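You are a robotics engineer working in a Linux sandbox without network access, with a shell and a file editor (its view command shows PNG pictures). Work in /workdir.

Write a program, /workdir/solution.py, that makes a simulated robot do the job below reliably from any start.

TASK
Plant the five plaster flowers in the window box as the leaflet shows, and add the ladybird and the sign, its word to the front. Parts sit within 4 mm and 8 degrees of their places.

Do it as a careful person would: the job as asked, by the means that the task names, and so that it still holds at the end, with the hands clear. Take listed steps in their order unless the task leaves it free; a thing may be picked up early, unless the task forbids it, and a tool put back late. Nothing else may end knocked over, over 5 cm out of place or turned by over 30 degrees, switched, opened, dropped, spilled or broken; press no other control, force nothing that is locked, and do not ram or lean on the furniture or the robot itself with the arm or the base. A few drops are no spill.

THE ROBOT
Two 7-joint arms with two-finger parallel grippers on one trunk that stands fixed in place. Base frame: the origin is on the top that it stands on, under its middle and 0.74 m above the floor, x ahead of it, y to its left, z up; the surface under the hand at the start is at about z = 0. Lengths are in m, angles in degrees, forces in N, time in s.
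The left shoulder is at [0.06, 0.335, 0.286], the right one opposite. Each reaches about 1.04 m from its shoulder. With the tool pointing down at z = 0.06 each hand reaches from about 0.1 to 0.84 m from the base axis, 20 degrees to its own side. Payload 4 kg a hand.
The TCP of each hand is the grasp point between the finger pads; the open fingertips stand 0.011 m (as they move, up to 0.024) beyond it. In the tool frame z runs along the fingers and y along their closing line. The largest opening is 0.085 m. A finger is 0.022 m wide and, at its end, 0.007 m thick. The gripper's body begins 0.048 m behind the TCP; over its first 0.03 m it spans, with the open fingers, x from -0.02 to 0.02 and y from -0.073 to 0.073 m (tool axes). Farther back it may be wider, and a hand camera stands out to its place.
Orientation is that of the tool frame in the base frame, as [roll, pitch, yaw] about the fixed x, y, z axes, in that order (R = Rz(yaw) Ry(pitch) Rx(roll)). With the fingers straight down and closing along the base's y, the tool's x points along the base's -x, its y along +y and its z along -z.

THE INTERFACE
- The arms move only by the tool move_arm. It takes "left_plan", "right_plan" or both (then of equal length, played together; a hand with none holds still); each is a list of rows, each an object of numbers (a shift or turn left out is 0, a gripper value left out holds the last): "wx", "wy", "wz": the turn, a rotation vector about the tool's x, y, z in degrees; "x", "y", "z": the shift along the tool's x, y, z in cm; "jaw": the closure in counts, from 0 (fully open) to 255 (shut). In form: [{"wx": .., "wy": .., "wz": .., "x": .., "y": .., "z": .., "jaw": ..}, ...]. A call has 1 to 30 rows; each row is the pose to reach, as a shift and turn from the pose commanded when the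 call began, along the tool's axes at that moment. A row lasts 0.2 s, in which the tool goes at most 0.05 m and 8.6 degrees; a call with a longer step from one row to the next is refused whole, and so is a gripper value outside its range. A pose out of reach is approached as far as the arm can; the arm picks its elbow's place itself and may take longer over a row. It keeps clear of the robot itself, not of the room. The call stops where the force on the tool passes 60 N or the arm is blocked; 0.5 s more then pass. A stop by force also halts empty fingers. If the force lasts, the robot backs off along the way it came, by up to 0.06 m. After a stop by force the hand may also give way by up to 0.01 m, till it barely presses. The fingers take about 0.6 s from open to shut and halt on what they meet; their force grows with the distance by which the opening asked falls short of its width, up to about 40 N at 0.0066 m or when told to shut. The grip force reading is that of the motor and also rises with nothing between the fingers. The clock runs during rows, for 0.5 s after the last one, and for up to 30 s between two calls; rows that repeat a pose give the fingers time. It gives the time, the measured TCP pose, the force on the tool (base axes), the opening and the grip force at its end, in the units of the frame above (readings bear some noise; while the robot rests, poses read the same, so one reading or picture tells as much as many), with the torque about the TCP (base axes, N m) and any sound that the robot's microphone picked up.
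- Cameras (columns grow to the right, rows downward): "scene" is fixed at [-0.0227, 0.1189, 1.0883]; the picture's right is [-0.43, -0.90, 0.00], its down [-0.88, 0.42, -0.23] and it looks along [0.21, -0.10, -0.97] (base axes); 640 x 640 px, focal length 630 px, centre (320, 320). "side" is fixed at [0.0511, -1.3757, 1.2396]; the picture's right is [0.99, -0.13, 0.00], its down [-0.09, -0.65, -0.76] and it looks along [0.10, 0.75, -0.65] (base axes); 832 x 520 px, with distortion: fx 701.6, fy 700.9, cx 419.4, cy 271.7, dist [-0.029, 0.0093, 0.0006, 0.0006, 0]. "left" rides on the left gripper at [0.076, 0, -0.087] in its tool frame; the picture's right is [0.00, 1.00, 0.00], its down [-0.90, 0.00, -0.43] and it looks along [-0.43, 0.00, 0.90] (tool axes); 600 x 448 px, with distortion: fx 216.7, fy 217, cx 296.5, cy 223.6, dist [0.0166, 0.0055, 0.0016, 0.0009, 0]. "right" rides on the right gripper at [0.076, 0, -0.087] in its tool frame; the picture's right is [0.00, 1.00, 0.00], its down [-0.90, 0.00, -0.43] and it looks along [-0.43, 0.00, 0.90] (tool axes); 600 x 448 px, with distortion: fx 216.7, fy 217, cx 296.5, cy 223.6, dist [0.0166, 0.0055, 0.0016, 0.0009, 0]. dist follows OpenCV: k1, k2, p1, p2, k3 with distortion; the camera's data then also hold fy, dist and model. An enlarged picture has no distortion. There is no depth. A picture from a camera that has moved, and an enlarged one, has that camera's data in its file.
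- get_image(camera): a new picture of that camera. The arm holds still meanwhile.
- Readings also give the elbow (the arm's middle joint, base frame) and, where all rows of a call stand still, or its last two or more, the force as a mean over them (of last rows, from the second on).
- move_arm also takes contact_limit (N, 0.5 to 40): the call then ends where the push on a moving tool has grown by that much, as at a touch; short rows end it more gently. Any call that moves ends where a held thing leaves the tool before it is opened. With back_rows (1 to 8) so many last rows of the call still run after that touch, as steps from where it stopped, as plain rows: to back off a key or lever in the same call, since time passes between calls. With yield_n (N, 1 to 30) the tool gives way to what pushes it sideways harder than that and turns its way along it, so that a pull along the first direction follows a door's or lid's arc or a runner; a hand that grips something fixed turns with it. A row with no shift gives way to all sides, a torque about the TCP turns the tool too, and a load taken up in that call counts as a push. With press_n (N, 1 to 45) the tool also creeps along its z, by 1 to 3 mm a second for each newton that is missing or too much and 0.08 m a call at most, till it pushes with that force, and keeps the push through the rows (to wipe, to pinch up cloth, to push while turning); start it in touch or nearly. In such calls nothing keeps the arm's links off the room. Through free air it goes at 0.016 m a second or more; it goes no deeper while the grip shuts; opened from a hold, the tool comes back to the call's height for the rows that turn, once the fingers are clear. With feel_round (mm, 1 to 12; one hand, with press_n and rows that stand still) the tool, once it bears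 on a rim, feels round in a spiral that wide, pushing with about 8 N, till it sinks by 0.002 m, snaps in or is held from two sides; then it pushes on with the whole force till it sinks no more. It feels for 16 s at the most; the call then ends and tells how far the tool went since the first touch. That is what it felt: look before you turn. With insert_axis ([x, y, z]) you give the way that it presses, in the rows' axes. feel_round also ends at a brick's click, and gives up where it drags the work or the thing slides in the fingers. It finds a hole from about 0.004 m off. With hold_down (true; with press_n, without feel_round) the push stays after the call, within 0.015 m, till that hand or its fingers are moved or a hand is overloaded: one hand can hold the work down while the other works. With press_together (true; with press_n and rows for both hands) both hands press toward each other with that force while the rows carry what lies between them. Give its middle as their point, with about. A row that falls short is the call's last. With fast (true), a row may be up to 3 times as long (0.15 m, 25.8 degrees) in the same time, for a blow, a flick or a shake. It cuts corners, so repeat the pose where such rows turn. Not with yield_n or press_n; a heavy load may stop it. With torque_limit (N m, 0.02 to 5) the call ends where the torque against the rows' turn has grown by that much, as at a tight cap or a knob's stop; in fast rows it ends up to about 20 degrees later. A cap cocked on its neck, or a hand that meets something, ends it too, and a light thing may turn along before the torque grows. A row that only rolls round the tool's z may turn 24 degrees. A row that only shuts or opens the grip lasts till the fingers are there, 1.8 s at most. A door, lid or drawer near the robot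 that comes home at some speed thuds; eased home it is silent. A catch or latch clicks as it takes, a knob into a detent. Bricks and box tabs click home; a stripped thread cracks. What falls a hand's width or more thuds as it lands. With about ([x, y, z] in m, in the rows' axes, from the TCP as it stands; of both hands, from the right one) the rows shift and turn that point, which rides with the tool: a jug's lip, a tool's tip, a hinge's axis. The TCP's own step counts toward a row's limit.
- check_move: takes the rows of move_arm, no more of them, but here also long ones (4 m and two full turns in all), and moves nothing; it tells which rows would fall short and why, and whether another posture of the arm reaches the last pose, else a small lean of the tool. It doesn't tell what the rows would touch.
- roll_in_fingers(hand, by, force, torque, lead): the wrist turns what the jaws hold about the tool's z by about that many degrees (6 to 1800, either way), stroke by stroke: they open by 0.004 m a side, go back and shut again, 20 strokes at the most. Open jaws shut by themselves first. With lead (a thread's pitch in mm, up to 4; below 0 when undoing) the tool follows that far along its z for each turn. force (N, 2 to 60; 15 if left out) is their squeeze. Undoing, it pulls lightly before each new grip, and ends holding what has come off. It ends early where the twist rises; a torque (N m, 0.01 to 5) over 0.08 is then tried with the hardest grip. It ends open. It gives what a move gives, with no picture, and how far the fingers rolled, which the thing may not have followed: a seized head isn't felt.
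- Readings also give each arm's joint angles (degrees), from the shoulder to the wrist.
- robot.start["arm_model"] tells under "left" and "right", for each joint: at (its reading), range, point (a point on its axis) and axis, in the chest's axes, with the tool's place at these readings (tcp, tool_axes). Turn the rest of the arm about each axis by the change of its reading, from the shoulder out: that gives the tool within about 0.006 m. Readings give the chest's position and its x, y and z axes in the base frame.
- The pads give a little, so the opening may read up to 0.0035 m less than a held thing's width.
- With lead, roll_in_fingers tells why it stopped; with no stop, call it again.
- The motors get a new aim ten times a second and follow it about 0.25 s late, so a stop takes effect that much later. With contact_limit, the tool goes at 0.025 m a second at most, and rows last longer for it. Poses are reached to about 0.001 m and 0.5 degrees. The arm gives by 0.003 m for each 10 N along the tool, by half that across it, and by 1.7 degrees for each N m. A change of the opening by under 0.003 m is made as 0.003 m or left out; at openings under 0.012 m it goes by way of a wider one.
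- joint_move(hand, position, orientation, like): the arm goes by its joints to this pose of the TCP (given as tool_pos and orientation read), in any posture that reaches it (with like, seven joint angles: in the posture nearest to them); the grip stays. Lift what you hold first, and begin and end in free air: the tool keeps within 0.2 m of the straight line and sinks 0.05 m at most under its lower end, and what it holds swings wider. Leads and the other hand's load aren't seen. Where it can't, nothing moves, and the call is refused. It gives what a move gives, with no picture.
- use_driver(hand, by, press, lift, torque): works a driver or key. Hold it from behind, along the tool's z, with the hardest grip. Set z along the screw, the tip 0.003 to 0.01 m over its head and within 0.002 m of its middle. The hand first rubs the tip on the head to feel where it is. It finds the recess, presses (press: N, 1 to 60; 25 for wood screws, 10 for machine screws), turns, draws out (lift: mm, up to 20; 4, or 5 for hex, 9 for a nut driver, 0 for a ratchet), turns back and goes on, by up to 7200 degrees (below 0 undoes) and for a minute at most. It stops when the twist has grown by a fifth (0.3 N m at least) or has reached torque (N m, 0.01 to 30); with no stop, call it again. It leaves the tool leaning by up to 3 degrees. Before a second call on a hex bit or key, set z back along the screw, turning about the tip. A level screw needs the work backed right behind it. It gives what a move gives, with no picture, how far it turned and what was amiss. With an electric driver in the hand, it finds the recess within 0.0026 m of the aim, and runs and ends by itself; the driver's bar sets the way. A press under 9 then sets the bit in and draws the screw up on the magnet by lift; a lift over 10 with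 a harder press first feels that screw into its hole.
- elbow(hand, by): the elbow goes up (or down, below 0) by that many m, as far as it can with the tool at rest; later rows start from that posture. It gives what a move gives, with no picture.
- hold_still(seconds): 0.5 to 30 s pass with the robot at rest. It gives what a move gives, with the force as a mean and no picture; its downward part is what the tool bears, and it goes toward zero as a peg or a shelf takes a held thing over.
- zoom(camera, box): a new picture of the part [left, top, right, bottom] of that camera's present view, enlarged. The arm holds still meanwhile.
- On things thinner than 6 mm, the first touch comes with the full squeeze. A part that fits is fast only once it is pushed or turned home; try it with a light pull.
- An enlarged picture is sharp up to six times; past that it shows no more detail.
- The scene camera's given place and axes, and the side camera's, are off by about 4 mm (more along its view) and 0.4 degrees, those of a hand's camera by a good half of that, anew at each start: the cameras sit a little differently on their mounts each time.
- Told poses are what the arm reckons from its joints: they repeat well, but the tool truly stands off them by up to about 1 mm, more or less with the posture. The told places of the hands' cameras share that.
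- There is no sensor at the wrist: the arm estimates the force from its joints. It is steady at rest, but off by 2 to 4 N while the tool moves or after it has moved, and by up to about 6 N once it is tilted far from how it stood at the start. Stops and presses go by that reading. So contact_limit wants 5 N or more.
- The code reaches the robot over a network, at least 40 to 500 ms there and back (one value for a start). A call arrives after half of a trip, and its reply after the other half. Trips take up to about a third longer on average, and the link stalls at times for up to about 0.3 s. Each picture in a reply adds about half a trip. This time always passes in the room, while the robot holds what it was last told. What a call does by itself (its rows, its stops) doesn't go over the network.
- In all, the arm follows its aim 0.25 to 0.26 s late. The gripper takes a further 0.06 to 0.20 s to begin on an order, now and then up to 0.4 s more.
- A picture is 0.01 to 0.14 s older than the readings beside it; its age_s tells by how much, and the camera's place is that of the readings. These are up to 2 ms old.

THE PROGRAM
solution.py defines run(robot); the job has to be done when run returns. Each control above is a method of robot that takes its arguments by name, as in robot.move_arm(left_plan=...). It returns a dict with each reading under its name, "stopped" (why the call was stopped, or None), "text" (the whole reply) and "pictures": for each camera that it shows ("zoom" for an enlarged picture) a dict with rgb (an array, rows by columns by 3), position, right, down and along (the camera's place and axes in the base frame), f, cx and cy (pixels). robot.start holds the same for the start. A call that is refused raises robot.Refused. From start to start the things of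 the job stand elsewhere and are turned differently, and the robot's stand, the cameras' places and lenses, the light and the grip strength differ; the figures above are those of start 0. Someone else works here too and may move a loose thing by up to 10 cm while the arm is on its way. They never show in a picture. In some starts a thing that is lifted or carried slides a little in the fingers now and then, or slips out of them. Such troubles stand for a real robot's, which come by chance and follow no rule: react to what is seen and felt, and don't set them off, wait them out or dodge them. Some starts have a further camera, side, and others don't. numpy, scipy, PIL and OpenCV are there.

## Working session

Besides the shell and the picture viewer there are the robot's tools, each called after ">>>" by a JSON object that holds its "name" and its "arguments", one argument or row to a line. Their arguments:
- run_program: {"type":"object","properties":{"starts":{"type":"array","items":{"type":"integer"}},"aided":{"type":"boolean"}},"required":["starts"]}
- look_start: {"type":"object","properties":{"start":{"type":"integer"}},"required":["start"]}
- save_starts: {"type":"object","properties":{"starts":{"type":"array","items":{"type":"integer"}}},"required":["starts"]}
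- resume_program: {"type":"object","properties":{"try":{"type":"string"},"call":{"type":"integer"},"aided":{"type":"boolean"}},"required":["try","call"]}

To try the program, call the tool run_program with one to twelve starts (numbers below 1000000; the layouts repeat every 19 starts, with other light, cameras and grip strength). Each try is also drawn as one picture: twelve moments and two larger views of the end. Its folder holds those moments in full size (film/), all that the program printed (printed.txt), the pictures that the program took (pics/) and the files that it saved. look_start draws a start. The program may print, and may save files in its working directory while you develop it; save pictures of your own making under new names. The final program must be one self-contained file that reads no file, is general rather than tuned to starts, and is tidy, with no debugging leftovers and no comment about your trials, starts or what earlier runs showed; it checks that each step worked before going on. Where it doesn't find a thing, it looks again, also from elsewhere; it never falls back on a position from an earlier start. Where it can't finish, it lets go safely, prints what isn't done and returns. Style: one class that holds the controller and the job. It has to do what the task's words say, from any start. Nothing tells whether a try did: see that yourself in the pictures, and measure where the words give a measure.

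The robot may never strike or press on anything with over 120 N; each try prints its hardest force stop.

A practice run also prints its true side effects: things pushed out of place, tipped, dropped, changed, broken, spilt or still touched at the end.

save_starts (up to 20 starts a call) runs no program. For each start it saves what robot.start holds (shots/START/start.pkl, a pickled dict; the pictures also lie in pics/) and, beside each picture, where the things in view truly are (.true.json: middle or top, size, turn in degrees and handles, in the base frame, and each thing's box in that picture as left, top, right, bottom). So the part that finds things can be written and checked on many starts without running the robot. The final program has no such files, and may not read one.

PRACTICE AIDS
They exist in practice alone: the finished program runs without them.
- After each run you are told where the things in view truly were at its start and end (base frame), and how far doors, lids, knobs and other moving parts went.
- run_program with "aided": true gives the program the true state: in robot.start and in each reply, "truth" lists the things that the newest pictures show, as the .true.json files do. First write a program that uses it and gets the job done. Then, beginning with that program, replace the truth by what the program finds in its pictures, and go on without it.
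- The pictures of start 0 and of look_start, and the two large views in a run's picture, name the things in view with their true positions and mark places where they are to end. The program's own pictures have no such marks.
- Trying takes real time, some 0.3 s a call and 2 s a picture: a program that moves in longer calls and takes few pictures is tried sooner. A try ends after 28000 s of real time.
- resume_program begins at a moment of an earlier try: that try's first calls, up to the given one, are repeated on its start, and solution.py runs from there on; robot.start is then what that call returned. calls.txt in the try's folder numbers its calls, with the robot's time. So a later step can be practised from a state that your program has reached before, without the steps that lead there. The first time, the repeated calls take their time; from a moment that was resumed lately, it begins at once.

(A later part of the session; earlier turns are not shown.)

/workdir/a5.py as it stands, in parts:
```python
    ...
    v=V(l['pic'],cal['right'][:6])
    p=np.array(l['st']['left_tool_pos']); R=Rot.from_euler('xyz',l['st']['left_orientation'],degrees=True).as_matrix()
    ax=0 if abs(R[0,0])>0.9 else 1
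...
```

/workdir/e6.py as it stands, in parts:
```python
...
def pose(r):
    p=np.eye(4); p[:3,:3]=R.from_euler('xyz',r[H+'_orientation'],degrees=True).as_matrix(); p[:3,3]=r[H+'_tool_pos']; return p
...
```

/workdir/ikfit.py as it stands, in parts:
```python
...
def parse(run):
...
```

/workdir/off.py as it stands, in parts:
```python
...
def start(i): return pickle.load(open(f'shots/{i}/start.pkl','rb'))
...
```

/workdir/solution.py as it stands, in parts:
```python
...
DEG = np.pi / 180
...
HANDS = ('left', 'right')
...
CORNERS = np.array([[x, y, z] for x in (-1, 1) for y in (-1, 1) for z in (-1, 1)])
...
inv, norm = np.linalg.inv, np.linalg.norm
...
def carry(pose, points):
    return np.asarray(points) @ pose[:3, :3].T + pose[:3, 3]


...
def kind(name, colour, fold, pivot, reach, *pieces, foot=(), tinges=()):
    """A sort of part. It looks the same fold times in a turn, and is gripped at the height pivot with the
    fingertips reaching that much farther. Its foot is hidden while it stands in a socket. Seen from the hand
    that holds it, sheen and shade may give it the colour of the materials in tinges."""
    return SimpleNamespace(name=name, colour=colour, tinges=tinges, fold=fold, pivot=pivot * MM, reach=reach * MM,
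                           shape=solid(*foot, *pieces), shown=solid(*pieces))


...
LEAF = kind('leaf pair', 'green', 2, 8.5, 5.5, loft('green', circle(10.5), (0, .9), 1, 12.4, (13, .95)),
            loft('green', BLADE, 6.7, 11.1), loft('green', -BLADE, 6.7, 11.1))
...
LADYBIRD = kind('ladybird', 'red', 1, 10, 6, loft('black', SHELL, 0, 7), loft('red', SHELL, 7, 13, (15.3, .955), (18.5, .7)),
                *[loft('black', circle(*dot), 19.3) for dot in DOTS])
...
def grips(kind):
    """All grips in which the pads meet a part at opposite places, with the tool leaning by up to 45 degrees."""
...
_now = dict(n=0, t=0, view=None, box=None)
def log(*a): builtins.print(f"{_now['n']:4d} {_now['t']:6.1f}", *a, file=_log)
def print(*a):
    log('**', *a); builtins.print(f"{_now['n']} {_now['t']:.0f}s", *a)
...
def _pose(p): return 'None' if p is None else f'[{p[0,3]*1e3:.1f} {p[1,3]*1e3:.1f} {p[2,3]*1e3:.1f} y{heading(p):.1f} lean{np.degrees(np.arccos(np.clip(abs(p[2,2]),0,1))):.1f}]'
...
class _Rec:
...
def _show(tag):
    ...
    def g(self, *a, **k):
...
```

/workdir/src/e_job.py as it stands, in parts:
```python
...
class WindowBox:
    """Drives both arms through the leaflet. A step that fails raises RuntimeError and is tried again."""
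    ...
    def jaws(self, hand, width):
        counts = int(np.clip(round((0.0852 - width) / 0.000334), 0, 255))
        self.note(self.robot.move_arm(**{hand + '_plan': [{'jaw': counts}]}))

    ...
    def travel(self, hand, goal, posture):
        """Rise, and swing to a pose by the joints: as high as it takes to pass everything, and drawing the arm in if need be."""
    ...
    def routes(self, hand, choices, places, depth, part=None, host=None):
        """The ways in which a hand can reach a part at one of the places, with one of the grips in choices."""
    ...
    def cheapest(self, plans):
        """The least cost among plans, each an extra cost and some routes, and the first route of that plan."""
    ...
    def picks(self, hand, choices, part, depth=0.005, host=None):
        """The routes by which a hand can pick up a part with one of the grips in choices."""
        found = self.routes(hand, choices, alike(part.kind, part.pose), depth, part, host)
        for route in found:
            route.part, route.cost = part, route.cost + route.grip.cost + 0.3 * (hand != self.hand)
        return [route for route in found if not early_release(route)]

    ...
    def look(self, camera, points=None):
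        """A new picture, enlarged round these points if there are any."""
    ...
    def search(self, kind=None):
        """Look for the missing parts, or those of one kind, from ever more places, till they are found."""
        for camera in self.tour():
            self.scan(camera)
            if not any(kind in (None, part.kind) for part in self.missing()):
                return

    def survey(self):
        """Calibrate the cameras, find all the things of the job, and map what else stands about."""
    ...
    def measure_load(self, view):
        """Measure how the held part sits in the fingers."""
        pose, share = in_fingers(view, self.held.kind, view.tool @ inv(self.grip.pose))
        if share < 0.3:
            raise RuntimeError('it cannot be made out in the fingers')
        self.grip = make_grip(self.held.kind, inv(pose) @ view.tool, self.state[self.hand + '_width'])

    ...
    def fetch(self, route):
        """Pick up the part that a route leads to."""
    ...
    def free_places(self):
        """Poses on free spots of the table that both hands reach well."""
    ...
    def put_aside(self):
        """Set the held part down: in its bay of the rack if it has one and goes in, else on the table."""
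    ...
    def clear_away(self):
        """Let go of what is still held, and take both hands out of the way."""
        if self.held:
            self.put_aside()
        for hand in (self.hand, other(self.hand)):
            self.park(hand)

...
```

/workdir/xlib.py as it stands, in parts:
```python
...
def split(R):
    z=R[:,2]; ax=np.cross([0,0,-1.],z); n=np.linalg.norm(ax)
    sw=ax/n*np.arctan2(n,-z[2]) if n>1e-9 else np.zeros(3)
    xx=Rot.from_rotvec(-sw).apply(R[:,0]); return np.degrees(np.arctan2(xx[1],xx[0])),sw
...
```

```bash
cd /workdir && grep -c XXX src/e_job.py; cat build.py; cat > x1.py <<'E'


def run(robot):
    box = _now['box'] = WindowBox(_Rec(robot)); s = box
    rng = np.random.default_rng(int(abs(robot.start['left_tool_pos'][0]) * 1e5))
    s.survey()
    order = [p for p in s.parts if p.kind is LEAF] + [p for p in s.parts if p.kind is LADYBIRD] + [p for p in s.parts if p.bay is None and p.kind not in (LEAF, LADYBIRD)] + [s.parts[k] for k in (5, 4, 2, 0)]
    wish = [(30, 0), (45, 0), (30, 90), (45, 90), (15, 90), (45, None)]
    for k, part in enumerate(order):
        for attempt in range(2):
            try:
                if part.pose is None: s.search(part.kind)
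                ch = grips(part.kind)
                if k < 6:
                    lean, turn = wish[k]
                    ch = [g for g in ch if abs(np.degrees(np.arccos(-g.pose[2, 2])) - lean) < 1 and (turn is None or abs(abs(g.pose[0, 1]) - np.sin(turn * DEG)) < .01)]
                route = s.cheapest((0, [p]) for h in HANDS for p in s.picks(h, ch, part, .03 if part.on else .005))[1]
                log('=====', part.kind.name, 'x', wish[k] if k < 6 else '')
                if not route: break
                s.fetch(route)
                hand = s.hand
                end = s.cheapest((0, [e]) for e in s.routes(hand, [s.grip], s.free_places(), .005))[1]
                s.travel(hand, end.high, end.postures[0])
                load = carry(s.tools[hand] @ inv(s.grip.pose), part.kind.shape.skin)
                s.measure_load(s.look(hand, np.vstack([load + c for c in .008 * CORNERS]))); _show('hover')
                part.pose = part.on = s.held = None
                log('DROP', part.kind.name, _pose(s.tools[hand] @ inv(s.grip.pose)))
                s.jaws(hand, s.grip.width + .006); robot.hold_still(seconds=1.5)
                v = s.look(hand, end.place[:3, 3] + .12 * CORNERS * [1, 1, 0]); cv2.imwrite(f'drop{k:02d}.jpg', v.rgb[..., ::-1])
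                s.others = np.vstack([s.others, end.place[:3, 3] + .02 * CORNERS * [1, 1, 0] + [0, 0, .02]])
                s.parts = [p for p in s.parts if p is not part]
                break
            except RuntimeError as e:
                print(part.kind.name, e)
                if s.held: s.put_aside()
    s.clear_away()
    v = s.look('scene'); cv2.imwrite('end.jpg', v.rgb[..., ::-1])
E
python build.py dev && cat x1.py >> solution.py && python -c "import ast;ast.parse(open('solution.py').read())"
```

```text
0
import sys,glob
src=''.join(open(f).read() for f in sorted(glob.glob('/workdir/src/[a-e]_*.py')))
if 'dev' in sys.argv: src+='\n\n'+open('/workdir/src/z_dev.py').read()
for a in sys.argv[1:]:
    if a.endswith('.py'): src+='\n\n'+open(a).read()
open('/workdir/solution.py','w').write(src)
print(len(src.splitlines()),'lines')
1538 lines
```

>>> {"name": "run_program", "arguments": {
  "starts": [0,2,4,9]
}}

```text
start 0: the program ran to its end; ended at 475 s after 230 calls; force stops 0; side effects: none; picture: runs/026_start0/film.png
truly, at the start (base frame, m): plaster planter middle [0.319, -0.056, 0.023], turned -85.0 degrees; short stem middle [0.373, 0.19, 0.052], turned -87.0 degrees; leaf pair middle [0.351, 0.306, 0.007], turned -163.0 degrees; yellow daisy head middle [0.477, -0.196, 0.011], turned -93.0 degrees; medium stem middle [0.469, 0.16, 0.065], turned -87.0 degrees; leaf pair middle [0.204, 0.143, 0.007], turned 6.0 degrees; purple bud head middle [0.543, -0.322, 0.012], turned 13.0 degrees; long stem middle [0.466, 0.229, 0.078], turned -87.0 degrees; leaf pair middle [0.088, 0.124, 0.007], turned -165.0 degrees; red rose head middle [0.143, -0.409, 0.012], turned -28.0 degrees; medium stem middle [0.416, 0.227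, 0.065], turned -87.0 degrees; leaf pair middle [0.433, -0.261, 0.007], turned 177.0 degrees; blue star flower head middle [0.137, -0.161, 0.011], turned 169.0 degrees; short stem middle [0.419, 0.157, 0.052], turned -87.0 degrees; leaf pair middle [0.263, -0.3, 0.007], turned -90.0 degrees; pink daisy head middle [0.442, -0.317, 0.011], turned 15.0 degrees
truly, at the end (base frame, m): plaster planter middle [0.319, -0.056, 0.023], turned -85.0 degrees; short stem middle [0.216, 0.0, 0.044], turned -89.0 degrees; leaf pair middle [0.351, 0.306, 0.007], turned -163.0 degrees; yellow daisy head middle [0.503, -0.322, 0.011], turned 1.0 degrees; medium stem middle [0.168, -0.24, 0.057], turned -105.0 degrees; leaf pair middle [0.221, 0.136, 0.007], turned 135.0 degrees; purple bud head middle [0.577, -0.583, 0.016], turned -61.0 degrees; long stem middle [0.217, -0.05, 0.07], turned -135.0 degrees; leaf pair middle [0.377, 0.084, 0.007], turned -62.0 degrees; red rose head middle [0.461, -0.397, 0.012], turned -99.0 degrees; medium stem middle [0.416, 0.227, 0.065], turned -87.0 degrees; leaf pair middle [0.23, 0.085, 0.007], turned 134.0 degrees; blue star flower head middle [0.162, -0.345, 0.016], turned 4.0 degrees; short stem middle [0.419, 0.157, 0.052], turned -87.0 degrees; leaf pair middle [0.197, -0.034, 0.007], turned -154.0 degrees; pink daisy head middle [0.358, -0.395, 0.011], turned -25.0 degrees
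solution.py:1554: RuntimeWarning: invalid value encountered in arccos
  ch = [g for g in ch if abs(np.degrees(np.arccos(-g.pose[2, 2])) - lean) < 1 and (turn is None or abs(abs(g.pose[0, 1]) - np.sin(turn * DEG)) < .01)]
148 330s pink daisy it lies otherwise than was thought

start 2: the program ran to its end; ended at 438 s after 222 calls; force stops 0; side effects: none; picture: runs/026_start2/film.png
truly, at the start (base frame, m): plaster planter middle [0.345, 0.092, 0.023], turned -89.0 degrees; short stem middle [0.322, 0.364, 0.052], turned -91.0 degrees; leaf pair middle [0.458, 0.187, 0.007], turned -132.0 degrees; yellow daisy head middle [0.366, -0.14, 0.011], turned -135.0 degrees; medium stem middle [0.416, 0.327, 0.065], turned -91.0 degrees; leaf pair middle [0.199, 0.172, 0.007], turned -88.0 degrees; purple bud head middle [0.574, -0.25, 0.012], turned -142.0 degrees; long stem middle [0.417, 0.397, 0.078], turned -91.0 degrees; leaf pair middle [0.075, 0.208, 0.007], turned -60.0 degrees; red rose head middle [0.094, -0.036, 0.012], turned 79.0 degrees; medium stem middle [0.367, 0.398, 0.065], turned -91.0 degrees; leaf pair middle [0.463, -0.087, 0.007], turned -99.0 degrees; blue star flower head middle [0.459, -0.193, 0.011], turned -142.0 degrees; short stem middle [0.366, 0.328, 0.052], turned -91.0 degrees; leaf pair middle [0.217, -0.036, 0.007], turned -63.0 degrees; pink daisy head middle [0.248, 0.157, 0.011], turned -81.0 degrees
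truly, at the end (base frame, m): plaster planter middle [0.345, 0.092, 0.023], turned -89.0 degrees; short stem middle [0.24, 0.073, 0.044], turned -122.0 degrees; leaf pair middle [0.422, -0.089, 0.007], turned -18.0 degrees; yellow daisy head middle [0.13, -0.171, 0.011], turned -91.0 degrees; medium stem middle [0.48, 0.168, 0.057], turned -104.0 degrees; leaf pair middle [0.199, 0.172, 0.007], turned -88.0 degrees; purple bud head middle [0.423, 0.08, 0.016], turned 60.0 degrees; long stem middle [0.48, 0.096, 0.07], turned -165.0 degrees; leaf pair middle [0.075, 0.208, 0.007], turned -60.0 degrees; red rose head middle [0.421, -0.221, 0.012], turned 154.0 degrees; medium stem middle [0.367, 0.398, 0.065], turned -91.0 degrees; leaf pair middle [0.278, -0.121, 0.007], turned 97.0 degrees; blue star flower head middle [0.603, -0.189, 0.011], turned -135.0 degrees; short stem middle [0.365, 0.328, 0.052], turned -91.0 degrees; leaf pair middle [0.235, -0.121, 0.011], turned 25.0 degrees; pink daisy head middle [0.442, -0.058, 0.016], turned 94.0 degrees
solution.py:1554: RuntimeWarning: invalid value encountered in arccos
  ch = [g for g in ch if abs(np.degrees(np.arccos(-g.pose[2, 2])) - lean) < 1 and (turn is None or abs(abs(g.pose[0, 1]) - np.sin(turn * DEG)) < .01)]

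start 4: the program ran to its end; ended at 458 s after 212 calls; force stops 0; side effects: none; picture: runs/026_start4/film.png
truly, at the start (base frame, m): plaster planter middle [0.375, 0.032, 0.023], turned -95.0 degrees; short stem middle [0.353, 0.336, 0.052], turned -76.0 degrees; leaf pair middle [0.071, 0.203, 0.007], turned 119.0 degrees; yellow daisy head middle [0.23, -0.214, 0.011], turned -69.0 degrees; medium stem middle [0.454, 0.326, 0.065], turned -76.0 degrees; leaf pair middle [0.478, 0.134, 0.007], turned 104.0 degrees; purple bud head middle [0.449, -0.351, 0.012], turned 143.0 degrees; long stem middle [0.436, 0.394, 0.078], turned -76.0 degrees; leaf pair middle [0.215, 0.298, 0.007], turned -174.0 degrees; red rose head middle [0.402, -0.17, 0.012], turned 124.0 degrees; medium stem middle [0.388, 0.382, 0.065], turned -76.0 degrees; leaf pair middle [0.178, -0.315, 0.007], turned 146.0 degrees; blue star flower head middle [0.52, -0.24, 0.011], turned -76.0 degrees; short stem middle [0.405, 0.314, 0.052], turned -76.0 degrees; leaf pair middle [0.439, -0.258, 0.007], turned -43.0 degrees; pink daisy head middle [0.148, 0.009, 0.011], turned -54.0 degrees
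truly, at the end (base frame, m): plaster planter middle [0.375, 0.032, 0.023], turned -95.0 degrees; short stem middle [0.264, -0.025, 0.044], turned -73.0 degrees; leaf pair middle [0.071, 0.203, 0.007], turned 119.0 degrees; yellow daisy head middle [0.109, -0.281, 0.011], turned -55.0 degrees; medium stem middle [0.48, -0.048, 0.057], turned -137.0 degrees; leaf pair middle [0.478, 0.134, 0.007], turned 104.0 degrees; purple bud head middle [0.468, -0.294, 0.012], turned 119.0 degrees; long stem middle [0.36, -0.192, 0.07], turned -141.0 degrees; leaf pair middle [0.215, 0.298, 0.007], turned -174.0 degrees; red rose head middle [0.145, 0.034, 0.012], turned 122.0 degrees; medium stem middle [0.388, 0.382, 0.065], turned -76.0 degrees; leaf pair middle [0.228, -0.119, 0.007], turned 150.0 degrees; blue star flower head middle [0.499, -0.115, 0.011], turned 138.0 degrees; short stem middle [0.405, 0.314, 0.052], turned -75.0 degrees; leaf pair middle [0.037, 0.091, 0.007], turned -125.0 degrees; pink daisy head middle [0.053, 0.039, 0.011], turned -49.0 degrees
solution.py:1554: RuntimeWarning: invalid value encountered in arccos
  ch = [g for g in ch if abs(np.degrees(np.arccos(-g.pose[2, 2])) - lean) < 1 and (turn is None or abs(abs(g.pose[0, 1]) - np.sin(turn * DEG)) < .01)]
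131 306s pink daisy it lies otherwise than was thought

start 9: the program crashed; ended at 342 s after 159 calls; force stops 0; side effects: wb head4 is still touched; picture: runs/026_start9/film.png
truly, at the start (base frame, m): plaster planter middle [0.299, 0.092, 0.023], turned -88.0 degrees; short stem middle [0.306, 0.352, 0.052], turned -77.0 degrees; leaf pair middle [0.168, 0.298, 0.007], turned -103.0 degrees; yellow daisy head middle [0.256, -0.107, 0.011], turned -67.0 degrees; medium stem middle [0.407, 0.339, 0.065], turned -77.0 degrees; leaf pair middle [0.421, 0.144, 0.007], turned -172.0 degrees; purple bud head middle [0.392, -0.275, 0.012], turned -126.0 degrees; long stem middle [0.391, 0.407, 0.078], turned -77.0 degrees; leaf pair middle [0.302, -0.178, 0.007], turned 39.0 degrees; red rose head middle [0.133, 0.007, 0.012], turned -65.0 degrees; medium stem middle [0.342, 0.396, 0.065], turned -77.0 degrees; leaf pair middle [0.147, 0.126, 0.007], turned -121.0 degrees; blue star flower head middle [0.375, -0.192, 0.011], turned 172.0 degrees; short stem middle [0.358, 0.328, 0.052], turned -77.0 degrees; leaf pair middle [0.112, -0.131, 0.007], turned 104.0 degrees; pink daisy head middle [0.417, -0.019, 0.011], turned 118.0 degrees
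truly, at the end (base frame, m): plaster planter middle [0.299, 0.092, 0.023], turned -88.0 degrees; short stem middle [0.306, 0.352, 0.052], turned -77.0 degrees; leaf pair middle [0.168, 0.298, 0.007], turned -103.0 degrees; yellow daisy head middle [0.149, -0.325, 0.011], turned -109.0 degrees; medium stem middle [0.407, 0.339, 0.065], turned -77.0 degrees; leaf pair middle [0.37, -0.105, 0.008], turned -8.0 degrees; purple bud head middle [0.409, -0.151, 0.012], turned 86.0 degrees; long stem middle [0.391, 0.407, 0.078], turned -77.0 degrees; leaf pair middle [0.331, -0.112, 0.007], turned 32.0 degrees; red rose head middle [0.136, -0.006, 0.014], turned -18.0 degrees; medium stem middle [0.342, 0.396, 0.065], turned -77.0 degrees; leaf pair middle [0.147, 0.126, 0.007], turned -121.0 degrees; blue star flower head middle [0.572, -0.234, 0.011], turned 57.0 degrees; short stem middle [0.358, 0.328, 0.052], turned -77.0 degrees; leaf pair middle [0.322, -0.305, 0.007], turned -170.0 degrees; pink daisy head middle [0.416, -0.021, 0.081], turned 117.0 degrees
45 113s leaf pair the fingers did not get hold of it
50 127s leaf pair it is not where it was
solution.py:1554: RuntimeWarning: invalid value encountered in arccos
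  ch = [g for g in ch if abs(np.degrees(np.arccos(-g.pose[2, 2])) - lean) < 1 and (turn is None or abs(abs(g.pose[0, 1]) - np.sin(turn * DEG)) < .01)]
Traceback (most recent call last):
  File "solution.py", line 1561, in run
    s.travel(hand, end.high, end.postures[0])
                   ^^^^^^^^
AttributeError: 'NoneType' object has no attribute 'high'
```

```bash
cd /workdir && python - <<'E'
import cv2,glob,numpy as np
ims=[]
for r in ('0','2','4','9'):
    for f in sorted(glob.glob(f'runs/026_start{r}/drop*.jpg')):
        im=cv2.imread(f); h,w=im.shape[:2]; s=200/max(h,w); im=cv2.resize(im,None,fx=s,fy=s,interpolation=cv2.INTER_AREA)
        o=np.zeros((200,200,3),np.uint8); o[:im.shape[0],:im.shape[1]]=im; cv2.putText(o,r+':'+f[-6:-4],(2,14),0,.5,(0,255,255),1); ims.append(o)
print(len(ims))
while len(ims)%8: ims.append(ims[0]*0)
cv2.imwrite('t.png',np.vstack([np.hstack(ims[i:i+8]) for i in range(0,len(ims),8)]))
E
for r in 0 2 4 9; do echo "-- $r"; grep -E "=====|DROP| load |\*\*|jaw" runs/026_start$r/log.txt | sed 's/ q \[[^]]*\]//; s/  */ /g' | awk '/=====/{n++} n<=6' | grep -vE "jaw.* 0\.[0-9]$" | sed -E 's/jaw (.) \[[^]]*\] (\[[^]]*\]) F \[[^]]*\]/jaw \1 \2/; s/load \([^)]*\)/load/' | cut -c1-130; done
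```

```text
45
-- 0
 38 73.7 ===== leaf pair x (30, 0)
 44 101.6 jaw l [-179.9, -30.1, -90.0] w 20.9 23.1
 49 111.5 load tool axes (-0.3 0.1 0.1 | -0.0 0.1 -0.2) [0.91, 0.93, 0.92, 0.92, 0.91]
 49 111.5 DROP leaf pair [194.5 -32.7 203.6 y-150.0 lean0.3]
 50 113.8 jaw l [180.0, -30.0, -149.9] w 27.1 0.2 heard: thud
 51 113.8 ===== leaf pair x (45, 0)
 51 113.8 ===== leaf pair x (30, 90)
 57 130.2 jaw l [-180.0, -29.9, -93.3] w 55.9 18.7
 62 139.7 load tool axes (-0.6 0.0 0.0 | 0.0 0.0 -0.1) [0.94, 0.94, 0.94, 0.94, 0.94]
 62 139.7 DROP leaf pair [192.8 62.4 194.0 y119.7 lean0.1]
 63 141.4 jaw l [179.8, -30.0, -150.0] w 61.9 0.1 heard: thud
 64 141.4 ===== leaf pair x (45, 90)
 64 141.4 ===== leaf pair x (15, 90)
 70 161.5 jaw l [179.8, 15.1, -75.6] w 55.9 18.4
 75 171.6 load tool axes (-0.3 -0.0 -0.1 | 0.0 0.1 -0.6) [0.93, 0.93, 0.93, 0.93, 0.94]
 75 171.6 DROP leaf pair [448.0 34.5 189.4 y149.5 lean0.2]
 76 173.3 jaw l [-180.0, 14.9, -119.9] w 61.9 0.0 heard: thud
 77 173.3 ===== ladybird x (45, None)
 83 189.9 jaw l [179.9, 45.1, 142.1] w 32.9 23.6
 88 199.1 load tool axes (-0.2 0.0 0.0 | -0.0 -0.0 0.3) [0.71, 0.7, 0.71, 0.71, 0.63]
 88 199.1 DROP ladybird [181.0 198.6 201.2 y-59.8 lean0.3]
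 89 201.0 jaw l [179.7, 44.9, -105.4] w 38.9 0.1 heard: thud
-- 2
 37 73.6 ===== leaf pair x (30, 0)
 43 100.1 jaw r [-180.0, -30.1, 81.2] w 20.8 19.4
 48 108.4 load tool axes (-0.0 -0.4 0.0 | -0.0 0.0 0.0) [0.98, 0.98, 0.97, 0.97, 0.98]
 48 108.4 DROP leaf pair [290.7 -159.0 202.8 y149.7 lean0.2]
 49 110.2 jaw r [179.9, -30.1, 150.2] w 27.3 0.0 heard: thud
 50 110.2 ===== leaf pair x (45, 0)
 50 110.2 ===== leaf pair x (30, 90)
 56 127.7 jaw r [-179.8, -30.1, 138.2] w 56.1 16.4
 61 135.7 load tool axes (-0.6 -0.5 -0.0 | 0.0 -0.0 -0.7) [0.98, 0.98, 0.98, 0.98, 0.98]
 61 135.7 DROP leaf pair [197.4 72.6 193.7 y89.4 lean0.4]
 62 137.4 jaw r [-179.8, -30.1, 179.8] w 62.0 0.0 heard: thud
 63 137.4 ===== leaf pair x (45, 90)
 63 137.4 ===== leaf pair x (15, 90)
 69 152.1 jaw r [-179.9, -14.9, -152.4] w 56.1 16.8
 74 158.8 load tool axes (0.4 -0.3 0.1 | -0.0 0.1 0.5) [0.98, 0.98, 0.98, 0.98, 0.97]
 74 158.8 DROP leaf pair [232.4 -47.9 190.0 y90.8 lean0.3]
 75 160.8 jaw r [-180.0, -14.8, 180.0] w 62.0 0.1 heard: thud
 76 160.8 ===== ladybird x (45, None)
 82 181.8 jaw r [-179.9, 45.1, 19.3] w 31.6 18.3
 87 188.5 load tool axes (0.1 -0.3 0.0 | -0.0 -0.2 1.2) [0.65, 0.65, 0.65, 0.65, 0.44]
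 87 188.5 DROP ladybird [305.5 -275.4 202.5 y-89.3 lean0.9]
-- 4
 34 72.3 ===== leaf pair x (30, 0)
 34 72.3 ===== leaf pair x (45, 0)
 40 101.3 jaw r [-180.0, 44.9, -34.2] w 20.9 21.0
 45 108.9 load tool axes (0.7 -0.5 0.1 | 0.0 0.5 -0.2) [0.99, 1.0, 0.99, 1.0, 0.2]
 45 108.9 DROP leaf pair [227.4 -117.1 207.1 y-30.0 lean0.7]
 46 110.7 jaw r [180.0, 45.1, -29.9] w 27.4 0.1 heard: thud
 47 110.7 ===== leaf pair x (30, 90)
 53 131.0 jaw r [-179.9, -29.9, -132.9] w 56.2 20.8
 58 139.5 load tool axes (0.2 -0.5 0.1 | 0.0 0.0 -0.2) [1.0, 1.0, 0.99, 1.0, 1.0]
 58 139.5 DROP leaf pair [224.6 74.1 193.5 y-150.3 lean0.2]
 59 141.3 jaw r [180.0, -29.8, -60.1] w 61.9 0.0 heard: thud
 60 141.3 ===== leaf pair x (45, 90)
 60 141.3 ===== leaf pair x (15, 90)
 60 141.3 ===== ladybird x (45, None)
 66 165.2 jaw r [179.8, 45.0, 102.4] w 34.6 21.7
 71 175.1 load tool axes (0.6 -0.4 0.1 | 0.0 0.0 -0.4) [0.86, 0.91, 0.91, 0.86, 0.83]
 71 175.1 DROP ladybird [185.0 130.2 201.3 y179.9 lean0.5]
 72 177.5 jaw r [179.8, 45.1, 15.0] w 40.0 0.1 heard: thud
-- 9
 35 76.0 ===== leaf pair x (30, 0)
 45 112.7 ** leaf pair the fingers did not get hold of it
 45 112.7 ===== leaf pair x (30, 0)
 50 127.2 ** leaf pair it is not where it was
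 50 127.2 ===== leaf pair x (45, 0)
 50 127.2 ===== leaf pair x (30, 90)
 57 145.2 jaw l [179.8, 30.1, -82.5] w 56.0 20.4
 62 153.8 load tool axes (0.3 -0.2 0.0 | 0.0 0.2 -0.8) [1.0, 0.98, 0.97, 1.0, 0.52]
 62 153.8 DROP leaf pair [453.6 -207.0 193.5 y119.2 lean0.6]
 63 155.8 jaw l [179.9, 30.2, -150.1] w 61.9 0.0 heard: thud
 64 155.8 ===== leaf pair x (45, 90)
 64 155.8 ===== leaf pair x (15, 90)
 71 176.1 jaw l [179.9, 15.2, -165.5] w 56.0 20.4
 76 182.8 load tool axes (-0.1 -0.2 -0.0 | -0.0 0.1 0.3) [0.98, 0.97, 0.97, 0.98, 0.97]
 76 182.8 DROP leaf pair [130.5 -103.5 189.7 y120.3 lean0.1]
 77 184.9 jaw l [-180.0, 15.1, -150.1] w 61.9 0.1 heard: thud
```

View /workdir/t.png

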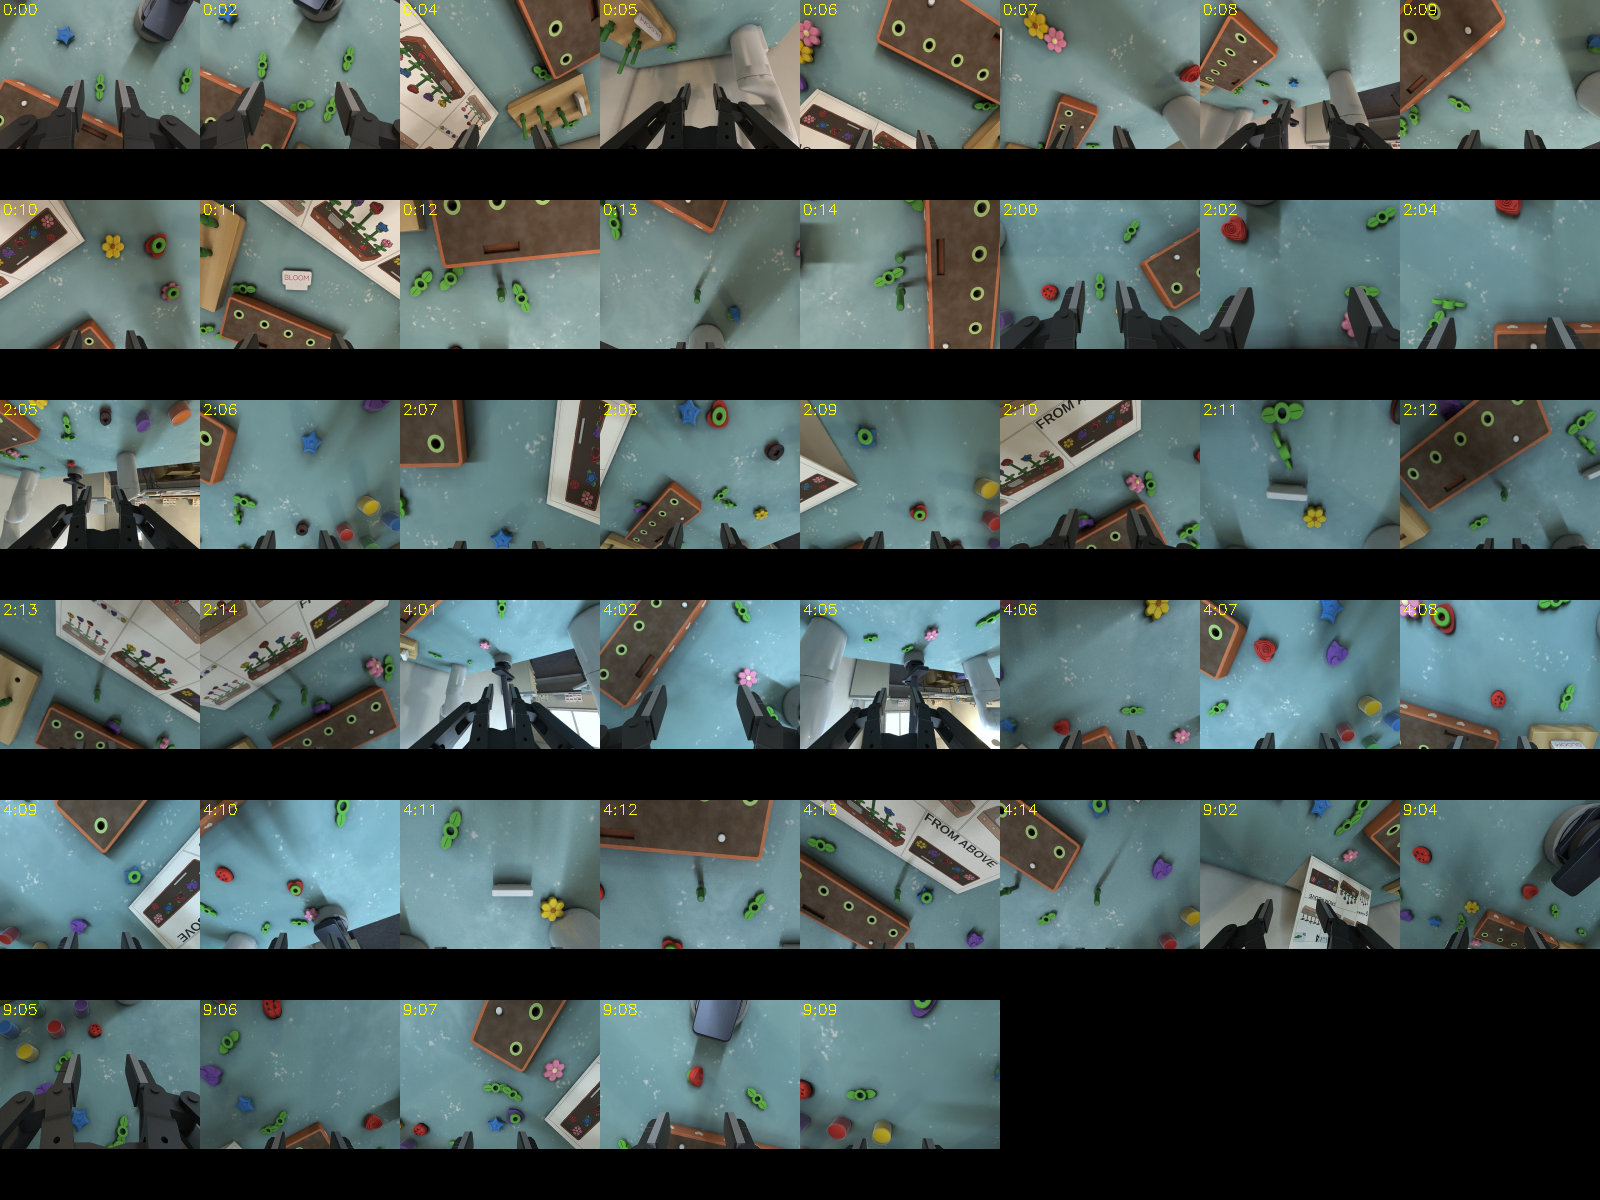

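```bash
cd /workdir && python build.py dev && cat > ck.py <<'E'
# summary of a run's logs
import re,glob,sys,collections
for f in sorted(glob.glob(f'runs/{sys.argv[1]}_*/log.txt'),key=lambda f:int(re.search(r'start(\d+)',f)[1])):
    L=open(f).read().split('\n'); ev=[re.sub(r' +',' ',l).strip() for l in L if '**' in l or 'Error' in l]
    print(f.split('/')[1],L[-2].strip()); [print('     ',e[:150]) for e in ev if 'is planted' not in e]
E
```

```text
1538 lines
```

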